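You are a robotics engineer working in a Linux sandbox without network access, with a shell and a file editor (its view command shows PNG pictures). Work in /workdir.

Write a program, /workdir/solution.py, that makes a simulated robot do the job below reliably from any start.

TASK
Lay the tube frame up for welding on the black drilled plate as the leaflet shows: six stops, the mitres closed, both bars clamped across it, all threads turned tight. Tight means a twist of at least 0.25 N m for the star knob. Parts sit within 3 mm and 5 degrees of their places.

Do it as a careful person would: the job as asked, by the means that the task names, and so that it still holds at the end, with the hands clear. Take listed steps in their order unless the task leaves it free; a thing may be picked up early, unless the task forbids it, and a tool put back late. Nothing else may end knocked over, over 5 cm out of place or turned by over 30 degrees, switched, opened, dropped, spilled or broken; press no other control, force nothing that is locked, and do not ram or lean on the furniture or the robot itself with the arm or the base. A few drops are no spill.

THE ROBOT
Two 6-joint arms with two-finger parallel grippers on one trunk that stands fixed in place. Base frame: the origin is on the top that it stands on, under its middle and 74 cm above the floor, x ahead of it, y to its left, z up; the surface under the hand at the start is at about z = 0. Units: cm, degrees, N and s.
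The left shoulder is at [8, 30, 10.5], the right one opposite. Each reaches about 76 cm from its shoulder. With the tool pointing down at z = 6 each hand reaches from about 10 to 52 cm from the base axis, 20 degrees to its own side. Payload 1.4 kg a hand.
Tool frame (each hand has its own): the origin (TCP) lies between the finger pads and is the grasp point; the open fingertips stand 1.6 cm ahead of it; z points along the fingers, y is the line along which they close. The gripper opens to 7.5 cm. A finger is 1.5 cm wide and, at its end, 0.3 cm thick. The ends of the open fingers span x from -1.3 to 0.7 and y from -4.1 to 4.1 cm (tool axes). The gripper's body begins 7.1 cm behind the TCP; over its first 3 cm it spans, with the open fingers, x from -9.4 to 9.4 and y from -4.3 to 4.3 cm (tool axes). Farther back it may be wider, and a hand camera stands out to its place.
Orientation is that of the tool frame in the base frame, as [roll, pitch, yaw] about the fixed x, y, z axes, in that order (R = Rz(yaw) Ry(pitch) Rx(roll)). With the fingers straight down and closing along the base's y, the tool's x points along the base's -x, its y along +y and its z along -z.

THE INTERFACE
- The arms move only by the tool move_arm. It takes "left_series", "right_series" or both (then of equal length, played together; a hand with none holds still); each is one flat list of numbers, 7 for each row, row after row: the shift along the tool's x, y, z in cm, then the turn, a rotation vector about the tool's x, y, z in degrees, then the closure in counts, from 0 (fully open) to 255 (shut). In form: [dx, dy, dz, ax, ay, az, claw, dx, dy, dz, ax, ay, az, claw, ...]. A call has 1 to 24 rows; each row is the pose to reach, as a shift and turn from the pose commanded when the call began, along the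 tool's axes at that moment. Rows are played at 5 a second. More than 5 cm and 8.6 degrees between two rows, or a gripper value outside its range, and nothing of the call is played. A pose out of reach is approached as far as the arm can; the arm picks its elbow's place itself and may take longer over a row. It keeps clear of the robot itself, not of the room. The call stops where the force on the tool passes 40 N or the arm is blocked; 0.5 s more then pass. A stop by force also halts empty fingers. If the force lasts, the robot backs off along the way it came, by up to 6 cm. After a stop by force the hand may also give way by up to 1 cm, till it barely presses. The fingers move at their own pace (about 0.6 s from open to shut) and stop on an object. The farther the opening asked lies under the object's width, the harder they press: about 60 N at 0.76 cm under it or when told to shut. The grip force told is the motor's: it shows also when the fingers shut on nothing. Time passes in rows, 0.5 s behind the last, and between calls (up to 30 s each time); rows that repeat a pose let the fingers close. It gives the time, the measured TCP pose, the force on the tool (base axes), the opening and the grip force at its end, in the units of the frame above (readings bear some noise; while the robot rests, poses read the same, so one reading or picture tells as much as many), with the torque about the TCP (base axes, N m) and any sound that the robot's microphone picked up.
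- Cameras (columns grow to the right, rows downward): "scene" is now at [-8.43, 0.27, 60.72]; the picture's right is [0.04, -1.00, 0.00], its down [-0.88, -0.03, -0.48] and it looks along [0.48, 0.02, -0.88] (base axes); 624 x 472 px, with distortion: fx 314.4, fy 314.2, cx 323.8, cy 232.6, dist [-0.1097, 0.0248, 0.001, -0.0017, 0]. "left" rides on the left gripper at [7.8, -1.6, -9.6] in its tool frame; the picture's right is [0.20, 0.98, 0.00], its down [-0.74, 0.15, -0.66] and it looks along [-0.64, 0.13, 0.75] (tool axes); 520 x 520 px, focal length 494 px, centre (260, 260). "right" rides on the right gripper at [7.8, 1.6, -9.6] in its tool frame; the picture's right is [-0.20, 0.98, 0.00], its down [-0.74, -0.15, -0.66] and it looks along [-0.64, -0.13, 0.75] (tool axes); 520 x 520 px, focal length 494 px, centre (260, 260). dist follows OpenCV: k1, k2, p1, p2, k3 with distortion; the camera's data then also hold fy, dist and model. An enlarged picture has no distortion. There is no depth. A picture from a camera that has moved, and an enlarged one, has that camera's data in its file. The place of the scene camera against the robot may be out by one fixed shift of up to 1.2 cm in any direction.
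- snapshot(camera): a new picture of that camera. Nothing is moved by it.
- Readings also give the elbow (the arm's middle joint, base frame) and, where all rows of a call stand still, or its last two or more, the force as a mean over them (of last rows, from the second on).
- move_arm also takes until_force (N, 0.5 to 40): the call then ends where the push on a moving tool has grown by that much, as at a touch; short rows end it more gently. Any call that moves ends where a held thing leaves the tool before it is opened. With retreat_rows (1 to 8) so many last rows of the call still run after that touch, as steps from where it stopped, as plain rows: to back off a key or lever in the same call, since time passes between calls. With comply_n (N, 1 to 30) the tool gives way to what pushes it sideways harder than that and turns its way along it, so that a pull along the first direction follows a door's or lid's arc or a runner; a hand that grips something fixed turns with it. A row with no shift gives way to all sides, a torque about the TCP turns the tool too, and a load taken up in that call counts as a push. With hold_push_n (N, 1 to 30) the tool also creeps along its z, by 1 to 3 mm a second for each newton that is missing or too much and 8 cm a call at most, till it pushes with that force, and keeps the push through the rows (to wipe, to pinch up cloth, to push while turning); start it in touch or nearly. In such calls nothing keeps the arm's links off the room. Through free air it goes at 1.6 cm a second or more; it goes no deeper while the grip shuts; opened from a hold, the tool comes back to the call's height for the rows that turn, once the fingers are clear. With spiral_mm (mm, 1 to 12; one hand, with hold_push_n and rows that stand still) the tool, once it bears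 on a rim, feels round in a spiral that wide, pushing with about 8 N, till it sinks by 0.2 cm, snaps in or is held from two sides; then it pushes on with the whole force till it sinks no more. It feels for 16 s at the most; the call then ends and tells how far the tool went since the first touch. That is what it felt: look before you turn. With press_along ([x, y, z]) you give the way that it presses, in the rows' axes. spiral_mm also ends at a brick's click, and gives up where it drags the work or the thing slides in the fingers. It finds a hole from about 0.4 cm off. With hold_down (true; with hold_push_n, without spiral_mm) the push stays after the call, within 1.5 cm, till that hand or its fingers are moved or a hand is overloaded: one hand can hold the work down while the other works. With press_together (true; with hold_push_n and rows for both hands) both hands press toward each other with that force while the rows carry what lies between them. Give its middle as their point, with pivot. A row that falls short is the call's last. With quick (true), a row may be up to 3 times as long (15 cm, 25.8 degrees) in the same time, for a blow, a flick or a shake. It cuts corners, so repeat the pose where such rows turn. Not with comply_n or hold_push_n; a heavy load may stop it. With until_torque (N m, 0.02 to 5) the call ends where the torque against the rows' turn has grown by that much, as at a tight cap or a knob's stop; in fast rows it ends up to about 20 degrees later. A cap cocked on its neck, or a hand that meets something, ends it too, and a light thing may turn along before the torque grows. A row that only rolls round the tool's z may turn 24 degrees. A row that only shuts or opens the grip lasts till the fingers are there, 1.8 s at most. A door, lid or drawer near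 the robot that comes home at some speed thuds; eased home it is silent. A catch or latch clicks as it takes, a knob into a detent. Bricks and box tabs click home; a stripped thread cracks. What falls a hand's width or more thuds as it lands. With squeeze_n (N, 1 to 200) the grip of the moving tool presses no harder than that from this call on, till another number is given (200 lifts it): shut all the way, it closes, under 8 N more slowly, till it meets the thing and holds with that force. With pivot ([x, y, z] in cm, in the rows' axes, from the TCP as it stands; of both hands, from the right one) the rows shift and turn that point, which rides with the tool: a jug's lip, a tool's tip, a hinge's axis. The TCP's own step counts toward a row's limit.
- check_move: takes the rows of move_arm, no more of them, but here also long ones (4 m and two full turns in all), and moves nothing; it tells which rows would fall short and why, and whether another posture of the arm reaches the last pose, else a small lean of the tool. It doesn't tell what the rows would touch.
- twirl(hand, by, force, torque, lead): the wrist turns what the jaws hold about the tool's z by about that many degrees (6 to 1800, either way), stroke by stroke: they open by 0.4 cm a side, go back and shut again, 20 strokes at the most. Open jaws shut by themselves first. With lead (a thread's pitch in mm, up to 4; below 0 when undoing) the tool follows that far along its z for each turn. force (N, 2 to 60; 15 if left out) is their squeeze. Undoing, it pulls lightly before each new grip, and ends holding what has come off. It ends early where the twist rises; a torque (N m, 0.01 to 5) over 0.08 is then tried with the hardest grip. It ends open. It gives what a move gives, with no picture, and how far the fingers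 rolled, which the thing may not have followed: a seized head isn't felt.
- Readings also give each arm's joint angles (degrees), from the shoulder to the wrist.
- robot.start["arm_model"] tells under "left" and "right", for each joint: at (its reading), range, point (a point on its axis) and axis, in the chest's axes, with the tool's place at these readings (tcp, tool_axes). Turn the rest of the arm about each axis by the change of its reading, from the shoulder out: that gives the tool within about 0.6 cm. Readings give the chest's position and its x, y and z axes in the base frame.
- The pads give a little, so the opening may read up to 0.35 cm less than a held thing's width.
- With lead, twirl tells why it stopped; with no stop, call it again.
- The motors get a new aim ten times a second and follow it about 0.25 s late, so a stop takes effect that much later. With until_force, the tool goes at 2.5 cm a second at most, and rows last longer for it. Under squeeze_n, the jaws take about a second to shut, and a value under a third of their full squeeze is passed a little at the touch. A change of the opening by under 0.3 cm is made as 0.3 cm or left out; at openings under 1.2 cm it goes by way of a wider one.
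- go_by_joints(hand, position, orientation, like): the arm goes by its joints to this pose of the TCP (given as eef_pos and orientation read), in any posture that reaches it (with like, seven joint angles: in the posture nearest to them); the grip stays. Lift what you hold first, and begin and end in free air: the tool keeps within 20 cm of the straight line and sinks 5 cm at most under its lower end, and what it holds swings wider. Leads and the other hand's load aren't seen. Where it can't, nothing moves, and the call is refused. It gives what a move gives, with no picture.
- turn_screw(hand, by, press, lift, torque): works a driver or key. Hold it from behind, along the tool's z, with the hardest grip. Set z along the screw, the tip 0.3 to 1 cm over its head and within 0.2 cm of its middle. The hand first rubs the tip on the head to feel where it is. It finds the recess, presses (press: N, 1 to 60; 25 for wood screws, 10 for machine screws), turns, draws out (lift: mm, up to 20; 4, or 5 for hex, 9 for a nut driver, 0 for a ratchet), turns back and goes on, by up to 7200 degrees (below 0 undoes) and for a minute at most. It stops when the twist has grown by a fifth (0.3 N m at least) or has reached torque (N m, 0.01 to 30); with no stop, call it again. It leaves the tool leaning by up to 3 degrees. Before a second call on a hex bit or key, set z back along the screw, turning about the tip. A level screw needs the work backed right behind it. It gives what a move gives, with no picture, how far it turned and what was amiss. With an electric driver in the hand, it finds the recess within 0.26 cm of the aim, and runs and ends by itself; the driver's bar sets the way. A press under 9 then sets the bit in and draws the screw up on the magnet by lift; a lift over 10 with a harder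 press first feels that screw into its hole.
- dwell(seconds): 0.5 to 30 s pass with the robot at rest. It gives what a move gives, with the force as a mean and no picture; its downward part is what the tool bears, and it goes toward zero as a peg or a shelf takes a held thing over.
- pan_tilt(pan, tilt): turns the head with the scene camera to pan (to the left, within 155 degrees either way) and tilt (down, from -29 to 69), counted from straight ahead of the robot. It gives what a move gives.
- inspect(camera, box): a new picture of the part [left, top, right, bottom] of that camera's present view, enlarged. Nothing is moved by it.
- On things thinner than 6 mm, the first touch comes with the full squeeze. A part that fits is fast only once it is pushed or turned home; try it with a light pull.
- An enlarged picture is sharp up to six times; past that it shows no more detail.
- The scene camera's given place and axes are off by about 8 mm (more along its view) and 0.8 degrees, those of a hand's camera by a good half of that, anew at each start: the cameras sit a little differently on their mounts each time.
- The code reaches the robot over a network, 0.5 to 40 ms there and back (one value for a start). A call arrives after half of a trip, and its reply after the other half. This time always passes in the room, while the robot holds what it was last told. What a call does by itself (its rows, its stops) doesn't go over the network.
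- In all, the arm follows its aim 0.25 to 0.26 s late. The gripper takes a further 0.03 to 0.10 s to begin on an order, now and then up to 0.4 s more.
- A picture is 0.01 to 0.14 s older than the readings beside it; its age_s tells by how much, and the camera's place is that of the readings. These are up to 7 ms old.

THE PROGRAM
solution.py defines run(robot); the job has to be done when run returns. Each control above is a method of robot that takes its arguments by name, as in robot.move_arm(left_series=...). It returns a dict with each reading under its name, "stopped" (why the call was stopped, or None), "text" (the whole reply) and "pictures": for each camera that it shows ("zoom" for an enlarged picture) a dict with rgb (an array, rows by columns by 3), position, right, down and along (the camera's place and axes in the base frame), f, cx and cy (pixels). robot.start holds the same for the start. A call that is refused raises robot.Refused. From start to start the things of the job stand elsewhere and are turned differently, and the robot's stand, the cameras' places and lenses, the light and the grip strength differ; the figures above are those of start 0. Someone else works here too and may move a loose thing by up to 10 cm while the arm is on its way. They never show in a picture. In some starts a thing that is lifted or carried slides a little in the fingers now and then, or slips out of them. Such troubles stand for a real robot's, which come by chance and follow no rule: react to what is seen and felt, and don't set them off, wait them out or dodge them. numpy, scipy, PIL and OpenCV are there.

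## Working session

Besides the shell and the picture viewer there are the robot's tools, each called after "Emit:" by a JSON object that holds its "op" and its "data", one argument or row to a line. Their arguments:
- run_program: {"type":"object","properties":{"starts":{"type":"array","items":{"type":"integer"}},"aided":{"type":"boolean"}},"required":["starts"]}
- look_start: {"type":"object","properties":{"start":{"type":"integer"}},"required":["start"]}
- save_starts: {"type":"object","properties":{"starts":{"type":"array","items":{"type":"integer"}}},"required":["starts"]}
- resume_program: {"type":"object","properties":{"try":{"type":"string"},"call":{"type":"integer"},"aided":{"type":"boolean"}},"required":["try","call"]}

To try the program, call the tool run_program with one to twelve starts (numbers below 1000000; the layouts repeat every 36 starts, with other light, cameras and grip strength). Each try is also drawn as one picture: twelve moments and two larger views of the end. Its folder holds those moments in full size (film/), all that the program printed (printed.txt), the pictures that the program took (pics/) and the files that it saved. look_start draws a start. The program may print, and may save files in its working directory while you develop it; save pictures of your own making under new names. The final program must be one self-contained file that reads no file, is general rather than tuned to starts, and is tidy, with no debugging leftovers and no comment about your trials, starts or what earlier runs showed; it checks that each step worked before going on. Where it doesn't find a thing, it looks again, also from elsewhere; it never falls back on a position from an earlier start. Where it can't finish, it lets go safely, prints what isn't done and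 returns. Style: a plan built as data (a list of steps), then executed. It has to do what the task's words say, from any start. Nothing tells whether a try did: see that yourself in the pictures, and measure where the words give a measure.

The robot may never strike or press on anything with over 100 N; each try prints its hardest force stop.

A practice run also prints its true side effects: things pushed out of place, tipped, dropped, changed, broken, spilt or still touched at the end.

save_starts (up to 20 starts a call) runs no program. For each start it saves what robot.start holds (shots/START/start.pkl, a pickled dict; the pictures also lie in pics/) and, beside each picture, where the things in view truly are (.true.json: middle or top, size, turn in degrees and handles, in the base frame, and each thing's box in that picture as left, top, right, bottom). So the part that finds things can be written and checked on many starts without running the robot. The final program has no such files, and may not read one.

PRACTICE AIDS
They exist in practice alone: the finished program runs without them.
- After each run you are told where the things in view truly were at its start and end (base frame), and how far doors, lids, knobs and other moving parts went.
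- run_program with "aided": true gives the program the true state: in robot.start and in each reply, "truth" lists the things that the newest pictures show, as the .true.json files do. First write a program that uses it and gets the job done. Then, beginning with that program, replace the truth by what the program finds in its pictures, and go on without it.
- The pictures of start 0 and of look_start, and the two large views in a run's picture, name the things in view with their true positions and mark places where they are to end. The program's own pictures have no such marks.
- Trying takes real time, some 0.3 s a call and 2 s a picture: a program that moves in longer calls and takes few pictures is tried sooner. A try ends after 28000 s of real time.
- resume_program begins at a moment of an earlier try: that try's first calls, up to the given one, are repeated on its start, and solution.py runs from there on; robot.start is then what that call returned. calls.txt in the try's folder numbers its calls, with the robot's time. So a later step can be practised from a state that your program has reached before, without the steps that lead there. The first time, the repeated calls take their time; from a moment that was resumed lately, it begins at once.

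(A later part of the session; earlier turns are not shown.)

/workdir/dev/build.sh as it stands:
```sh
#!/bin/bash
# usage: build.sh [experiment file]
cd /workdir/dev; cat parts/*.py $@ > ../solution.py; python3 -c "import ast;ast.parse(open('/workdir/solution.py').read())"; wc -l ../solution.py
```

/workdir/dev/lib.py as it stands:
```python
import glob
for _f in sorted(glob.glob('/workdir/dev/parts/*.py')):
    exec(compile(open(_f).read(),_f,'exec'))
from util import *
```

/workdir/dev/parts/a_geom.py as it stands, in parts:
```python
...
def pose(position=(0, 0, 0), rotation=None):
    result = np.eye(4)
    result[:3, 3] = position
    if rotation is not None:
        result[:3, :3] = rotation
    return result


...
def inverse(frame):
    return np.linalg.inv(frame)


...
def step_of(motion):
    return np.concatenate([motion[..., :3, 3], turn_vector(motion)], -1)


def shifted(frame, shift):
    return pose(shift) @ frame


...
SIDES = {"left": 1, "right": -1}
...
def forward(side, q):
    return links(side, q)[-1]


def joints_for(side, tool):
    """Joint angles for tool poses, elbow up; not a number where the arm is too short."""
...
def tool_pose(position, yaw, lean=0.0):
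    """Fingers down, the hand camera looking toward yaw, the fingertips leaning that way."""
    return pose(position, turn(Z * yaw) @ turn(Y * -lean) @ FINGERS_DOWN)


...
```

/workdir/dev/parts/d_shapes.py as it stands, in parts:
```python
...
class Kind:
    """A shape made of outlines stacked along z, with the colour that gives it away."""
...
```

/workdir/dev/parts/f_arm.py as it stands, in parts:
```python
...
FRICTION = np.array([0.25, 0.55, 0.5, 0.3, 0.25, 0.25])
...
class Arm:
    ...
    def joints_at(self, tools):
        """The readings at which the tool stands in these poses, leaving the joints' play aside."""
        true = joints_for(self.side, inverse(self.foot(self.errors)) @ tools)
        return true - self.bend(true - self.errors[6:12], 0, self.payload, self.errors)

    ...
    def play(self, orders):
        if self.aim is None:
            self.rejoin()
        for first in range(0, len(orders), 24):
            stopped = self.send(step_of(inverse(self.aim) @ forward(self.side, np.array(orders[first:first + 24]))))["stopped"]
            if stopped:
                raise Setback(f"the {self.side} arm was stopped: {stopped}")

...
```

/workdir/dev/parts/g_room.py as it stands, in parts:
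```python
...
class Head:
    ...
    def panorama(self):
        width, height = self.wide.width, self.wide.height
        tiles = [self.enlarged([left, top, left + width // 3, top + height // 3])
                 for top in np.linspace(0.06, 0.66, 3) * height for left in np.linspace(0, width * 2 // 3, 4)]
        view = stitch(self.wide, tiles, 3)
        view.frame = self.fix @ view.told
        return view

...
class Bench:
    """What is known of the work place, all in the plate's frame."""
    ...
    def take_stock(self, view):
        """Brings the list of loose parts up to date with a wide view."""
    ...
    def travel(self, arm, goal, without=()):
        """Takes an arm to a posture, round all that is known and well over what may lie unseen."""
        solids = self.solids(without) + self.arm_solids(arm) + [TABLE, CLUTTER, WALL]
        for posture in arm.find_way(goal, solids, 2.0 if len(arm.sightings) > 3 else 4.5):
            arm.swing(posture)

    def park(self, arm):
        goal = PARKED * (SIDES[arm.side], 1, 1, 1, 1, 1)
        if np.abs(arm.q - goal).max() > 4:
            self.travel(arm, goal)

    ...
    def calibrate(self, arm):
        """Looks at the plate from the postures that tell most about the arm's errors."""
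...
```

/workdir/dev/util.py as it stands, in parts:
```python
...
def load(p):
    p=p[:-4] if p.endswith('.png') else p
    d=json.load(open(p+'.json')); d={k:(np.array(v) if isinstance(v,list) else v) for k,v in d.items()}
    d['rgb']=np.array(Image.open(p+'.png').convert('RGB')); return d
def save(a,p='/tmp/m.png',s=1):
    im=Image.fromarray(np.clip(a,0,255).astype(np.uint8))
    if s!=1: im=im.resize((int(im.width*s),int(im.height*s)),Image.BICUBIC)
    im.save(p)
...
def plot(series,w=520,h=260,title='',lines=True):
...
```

View /tmp/m.png

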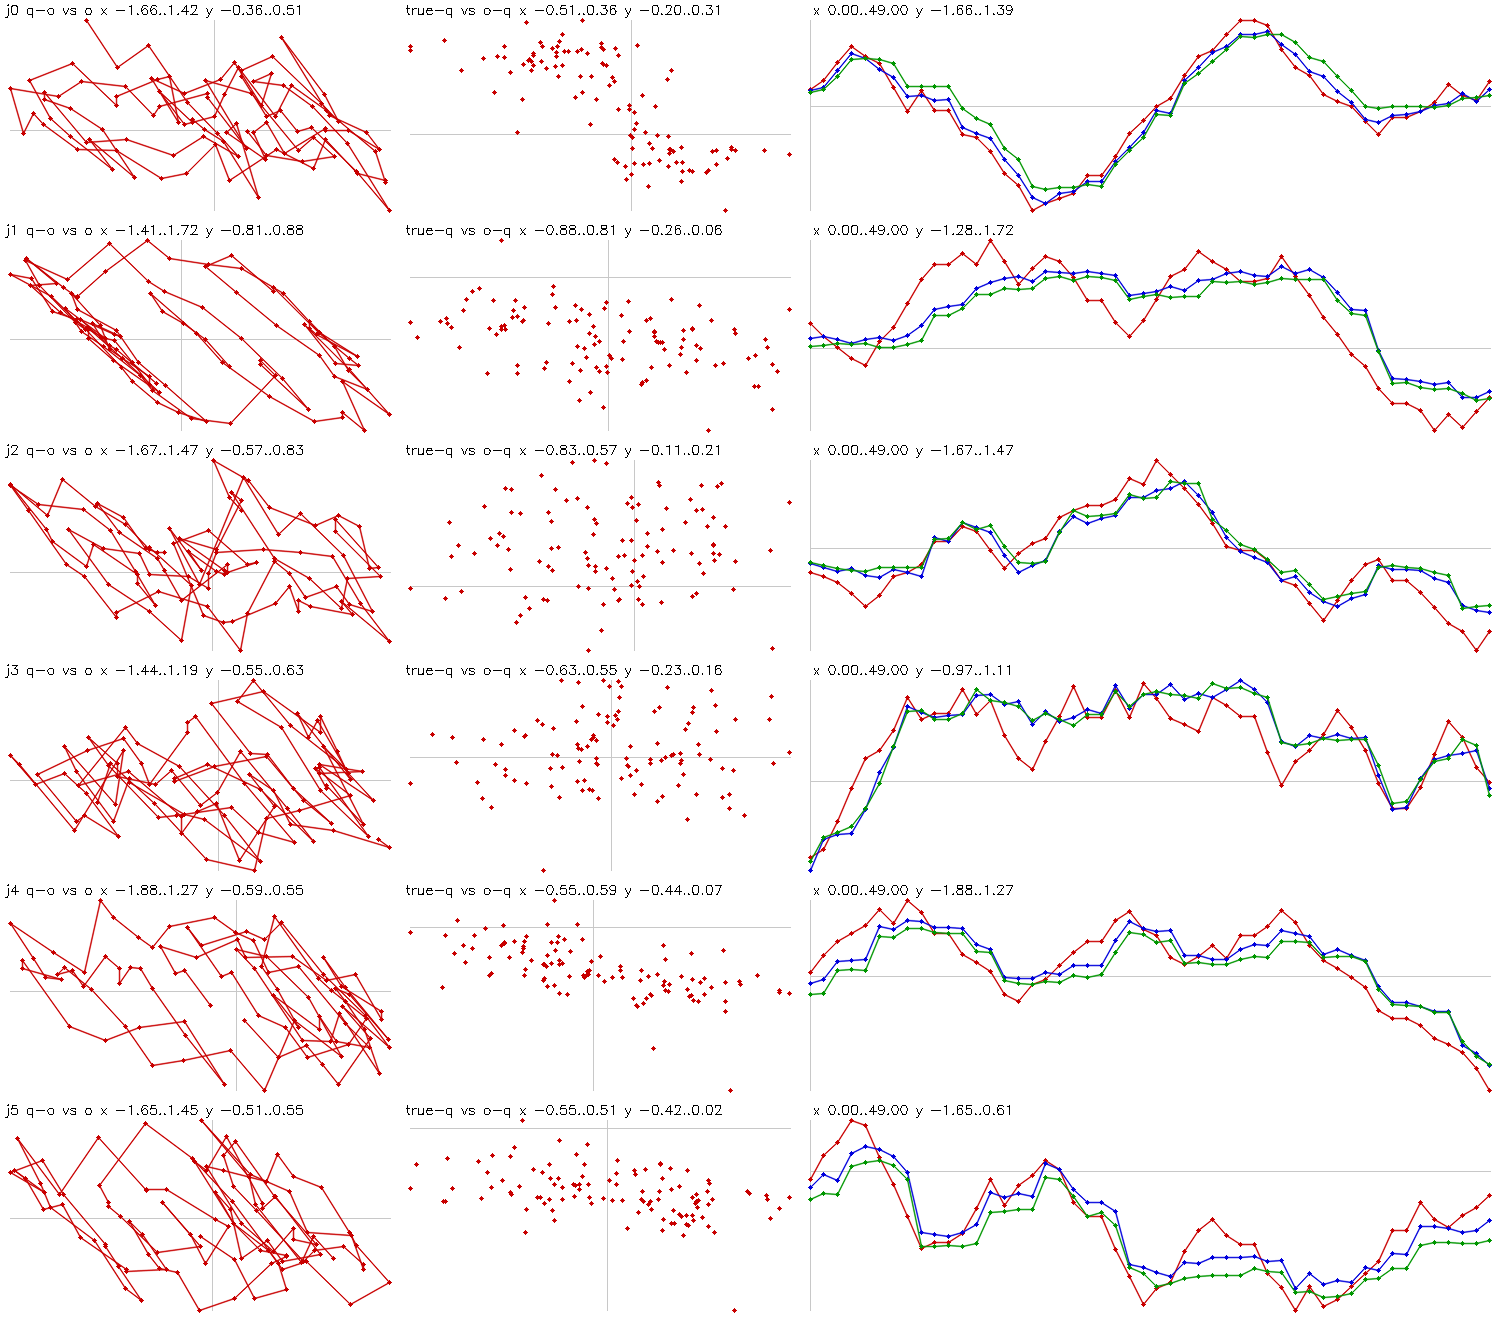

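```bash
cd /workdir; head -20 runs/013_start0/calls.txt | cut -c1-150; tail -3 runs/013_start0/calls.txt | cut -c1-150; ls runs/013_start0 runs/013_start0/pics | head -20; du -sh runs; df -h /workdir | tail -1
```

```text
1 0.1 s inspect
2 0.1 s inspect
3 0.1 s inspect
4 0.2 s inspect
5 0.2 s inspect
6 0.2 s inspect
7 0.2 s inspect
8 0.3 s inspect
9 0.3 s inspect
10 0.3 s inspect
11 0.4 s inspect
12 0.4 s inspect
13 2.6 s go_by_joints
14 3.7 s move_arm
15 9.2 s move_arm
16 13.9 s move_arm
17 14.8 s go_by_joints
18 18.5 s move_arm
19 20.9 s move_arm
20 20.9 s snapshot
257 164.0 s snapshot
258 164.8 s move_arm
259 164.8 s snapshot
runs/013_start0:
calls.txt
film
film.png
id.pkl
pics
printed.txt
solution.py

runs/013_start0/pics:
000_left.json
000_left.png
000_right.json
000_right.png
000_scene.json
000_scene.png
001_zoom.json
001_zoom.png
002_zoom.json
002_zoom.png
702M	runs
/dev/vda        252G  2.3G   79G   3% /
```

```bash
cd /workdir/dev; cat > harness.py <<'E'

import pickle,time,os,io,sys
np.set_printoptions(precision=2,suppress=True,linewidth=170)
T0=time.time()
class Proxy:
    def __init__(s,robot,n=0): s.robot=robot; s.n=n; s.start=robot.start; s.Refused=robot.Refused; s.truth=None
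    def __getattr__(s,name):
        f=getattr(s.robot,name)
        def call(**kw):
            r=f(**kw); s.n+=1
            if r.get('truth'): s.truth=r['truth']
            return r
        return call
def _objs(robot):
    d={k:v for k,v in globals().items() if isinstance(v,(Kind,type)) and getattr(v,'__module__',None) in (Kind.__module__,)}; d['robot']=robot; return d
def checkpoint(b,name=''):
    objs={id(v):k for k,v in _objs(b.robot).items()}
    class P(pickle.Pickler):
        def persistent_id(s,o): return objs.get(id(o))
    P(open(f'ck_{b.robot.n}.pkl','wb')).dump(b)
    with open('cks.txt','a') as f: f.write(f'{b.robot.n} {name} {time.time()-T0:.0f}s\n')
def restore(robot,path):
    robot=Proxy(robot,int(path.split('_')[-1][:-4])); objs=_objs(robot)
    class U(pickle.Unpickler):
        def persistent_load(s,k): return objs[k]
    return U(open(path,'rb')).load()
E
cat > exp7.py <<'E'
def run(robot):
    robot=Proxy(robot)
    b=Bench(robot)
    for a in b.arms.values(): b.park(a)
    b.take_stock(b.head.panorama()); checkpoint(b,'survey')
    a=b.arms['right']; b.calibrate(a); print(a.errors,a.misfits); checkpoint(b,'cal')
    g=np.random.default_rng(0)
    for T in (tool_pose((-8,-12,11),20),tool_pose((10,-10,11),-30,15)):
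      b.travel(a,a.joints_at(shifted(T,3*Z)))
      for rise,stride,ease in ((2,0.25,0),(2,0.5,0),(2,1,0),(2,0.5,1),(1.2,0.3,0)):
        E=[];P=[]
        for k in range(7):
            G=shifted(T,g.uniform(-.3,.3,3)); n=round(rise/stride); sh=np.arange(n+1)/n
            if ease: sh=np.sin(np.arange(2*n+1)/(2*n)*np.pi/2)
            path=a.joints_at(np.array([shifted(G,Z*rise*(1-s)) for s in sh]))
            nat=path[-1]-path[0]; way=np.where(np.abs(nat)>0.5,np.sign(nat),1)
            path=path-way*np.maximum(0,1.5-way*nat)*(1-sh[:,None])
            a.play([path[0]-way*FRICTION]*2+list(path+way*FRICTION))
            E.append((a.q-path[-1])*way); P.append((a.reading-forward(a.side,path[-1]))[:3,3])
        print(rise,stride,ease,'mean',np.mean(E,0),'sd',np.std(E,0),'tcp',np.std(P,0))
      print(nat)
E
./build.sh harness.py exp7.py
```

```text
1328 ../solution.py
```

Emit:
{"op": "run_program", "data": {
  "starts": [0],
  "aided": true
}}

```text
start 0: the program ran to its end; ended at 288 s after 139 calls; force stops 0; side effects: none; picture: runs/014_start0/film.png
truly, at the start (base frame, cm): stop pin middle [38.0, -14.8, 2.7], turned -18.0 degrees; stop pin middle [37.7, -27.5, 2.7], turned 29.0 degrees; stop pin middle [10.0, 5.7, 2.7], turned 88.0 degrees; stop pin middle [50.9, -36.3, 2.7], turned 85.0 degrees; stop pin middle [44.1, -15.7, 2.7], turned 89.0 degrees; stop pin middle [24.1, -26.5, 2.7], turned 148.0 degrees; long mitred tube middle [28.3, 29.7, 1.3], turned 6.0 degrees; long mitred tube middle [35.4, 36.6, 1.3], turned 4.0 degrees; short mitred tube middle [26.8, 42.9, 1.3], turned -4.0 degrees; short mitred tube middle [36.9, 48.9, 1.3], turned -175.0 degrees; orange clamp bar middle [8.0, -14.3, 0.7], turned -132.0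 degrees; orange clamp bar middle [20.6, -36.7, 0.7], turned -94.0 degrees; star knob middle [56.4, -20.0, 1.5], turned 64.0 degrees; frame leaflet middle [55.9, 11.0, 13.3], turned -84.0 degrees
truly, at the end (base frame, cm): stop pin middle [38.0, -14.8, 2.7], turned -18.0 degrees; stop pin middle [37.7, -27.5, 2.7], turned 29.0 degrees; stop pin middle [10.0, 5.7, 2.7], turned 88.0 degrees; stop pin middle [44.1, -15.7, 2.7], turned 89.0 degrees; stop pin middle [24.1, -26.5, 2.7], turned 148.0 degrees; long mitred tube middle [28.3, 29.7, 1.3], turned 6.0 degrees; long mitred tube middle [35.4, 36.6, 1.3], turned 4.0 degrees; short mitred tube middle [26.8, 42.9, 1.3], turned -4.0 degrees; short mitred tube middle [36.9, 48.9, 1.3], turned -175.0 degrees; orange clamp bar middle [8.0, -14.3, 0.7], turned -132.0 degrees; star knob middle [23.5, -43.3, 1.5], turned 85.0 degrees; star knob middle [56.4, -20.0, 1.5], turned 64.0 degrees; frame leaflet middle [55.9, 11.0, 13.3], turned -84.0 degrees
[ 0.94 -0.8  -0.26 -0.63 -0.52  0.04  0.    0.25 -0.77  1.61  2.3  -4.77  0.33  0.51  0.01  0.15  0.    0.08 -0.03 -0.05 -0.05  0.13 -0.03] [3.44 5.78 7.88 1.29 3.57 2.29 4.69 2.84 6.25 5.56 8.66 8.22 2.39 3.28 3.54]
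2 0.25 0 mean [ 0.12  0.08  0.27  0.09 -0.12 -0.21] sd [0.08 0.15 0.2  0.18 0.11 0.1 ] tcp [0.01 0.04 0.05]
2 0.5 0 mean [ 0.16 -0.01  0.24  0.08 -0.21 -0.13] sd [0.13 0.12 0.11 0.14 0.1  0.12] tcp [0.04 0.06 0.02]
2 1 0 mean [ 0.13  0.16  0.08 -0.03 -0.14 -0.16] sd [0.15 0.29 0.34 0.22 0.13 0.08] tcp [0.07 0.05 0.04]
2 0.5 1 mean [ 0.21  0.02  0.34  0.13 -0.12 -0.2 ] sd [0.12 0.1  0.2  0.06 0.05 0.1 ] tcp [0.07 0.07 0.11]
1.2 0.3 0 mean [ 0.18  0.01  0.2   0.02 -0.13 -0.16] sd [0.05 0.1  0.16 0.18 0.14 0.14] tcp [0.03 0.04 0.04]
[ 0.03  0.06  2.66 -2.71 -0.   -0.03]
2 0.25 0 mean [ 0.23 -0.04  0.4   0.1  -0.05 -0.19] sd [0.1  0.23 0.51 0.36 0.13 0.15] tcp [0.08 0.05 0.11]
2 0.5 0 mean [ 0.18 -0.3   0.14 -0.04 -0.1  -0.23] sd [0.1  0.22 0.39 0.3  0.14 0.08] tcp [0.04 0.04 0.09]
2 1 0 mean [ 0.18 -0.27  0.28  0.05 -0.05 -0.18] sd [0.11 0.19 0.27 0.19 0.17 0.16] tcp [0.05 0.03 0.07]
2 0.5 1 mean [ 0.14 -0.22  0.11 -0.11 -0.03 -0.14] sd [0.06 0.21 0.48 0.39 0.11 0.11] tcp [0.04 0.06 0.09]
1.2 0.3 0 mean [ 0.18 -0.22  0.29  0.05 -0.09 -0.12] sd [0.08 0.28 0.51 0.34 0.1  0.07] tcp [0.06 0.04 0.04]
[ 0.02 -0.57  3.67 -3.09 -0.   -0.02]
```

```bash
cd /workdir/dev; cat > /tmp/t7.py <<'E'
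import sys; sys.path.insert(0,'/workdir/dev')
from lib import *
L=pickle.load(open('/workdir/runs/013_start0/id.pkl','rb'))
o,q,t,r=(np.array([e[k] for e in L]) for k in ('order','q','true','r'))
print(q[:3],r[:3])
rr=r[:,[0,1,3,4,5,6]].copy(); rr[:,4]-=90
for sg in range(6): 
    s=np.sign(np.corrcoef(rr[:,sg],q[:,sg])[0,1]); rr[:,sg]*=s; print(s,(rr-q)[:,sg].mean().round(2),(rr-q)[:,sg].std().round(3),(rr-t)[:,sg].std().round(3),(q-t)[:,sg].std().round(3))
d=step_of(inverse(forward('right',rr))@forward('right',q)); print(d.mean(0),d.std(0))
st=pickle.load(open('/workdir/shots/3/start.pkl','rb')); print({k:v for k,v in st.items() if 'left' in k}); p=st['pictures']['left']; print({k:v for k,v in p.items() if k!='rgb'})
for side in SIDES:
    T=pose(st[side+'_eef_pos'],Rotation.from_euler('xyz',st[side+'_orientation'],degrees=True).as_matrix()); print(joints_for(side,T),st[side+'_joint angles'])
m=o.mean(0); o=o-m;q=rr-m;t=t-m
ims=[]
for j in range(6):
    ims+=[plot([(o[:,j],(q-o)[:,j])],400,200,f'j{j} q-o vs o'),plot([((o-q)[:,j],(t-q)[:,j])],400,200,'true-q vs o-q',False),plot([(np.arange(50),o[:50,j]),(np.arange(50),q[:50,j]),(np.arange(50),t[:50,j])],700,200)]
save(np.vstack([np.hstack(ims[3*j:3*j+3]) for j in range(6)]))
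E
python3 /tmp/t7.py
```

```text
[[ 54.063  23.091  69.352  84.786  -1.394 -28.527]
 [ 54.107  23.128  69.293  85.116  -1.332 -28.378]
 [ 54.371  23.09   69.224  85.17   -1.023 -28.441]] [[54.1 23.1  0.  69.3 84.8 91.4 28.6]
 [54.1 23.2  0.  69.2 85.2 91.4 28.4]
 [54.3 23.1  0.  69.2 85.2 91.  28.4]]
1.0 -0.01 0.037 0.139 0.131
1.0 -0.0 0.045 0.047 0.052
1.0 0.01 0.066 0.048 0.07
1.0 -0.01 0.056 0.067 0.073
-1.0 -0.0 0.044 0.07 0.071
-1.0 0.0 0.044 0.049 0.057
[ 0.002  0.004 -0.002 -0.002  0.004 -0.003] [0.02  0.023 0.021 0.047 0.057 0.051]
{'left_eef_pos': [39.38, 29.62, 11.57], 'left_orientation': [-179.7, -1.7, 180.0], 'left_force': [0.2, 0.8, -0.6], 'left_moment': [0.0, -0.03, -0.01], 'left_opening': 7.5, 'left_grasp_force': 0.0, 'left_joint angles': [0.5, 25.3, 0.0, 76.0, 80.4, 89.7, 0.5], 'left_elbow': [19.29, 29.91, 34.38]}
{'position': array([31.77, 27.97, 21.35]), 'right': array([-0.205,  0.979,  0.002]), 'down': array([0.758, 0.157, 0.633]), 'along': array([ 0.619,  0.131, -0.774]), 'f': 494.0, 'cx': 260.0, 'cy': 260.0, 'age_s': 0.111}
[-0.439 25.322 75.95  80.426 -0.313  0.438] [0.5, 25.3, 0.0, 76.0, 80.4, 89.7, 0.5]
[-52.044   3.106 102.45   74.033  -0.448  52.047] [-52.0, 3.1, 0.0, 102.4, 74.0, 90.4, -52.0]
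```

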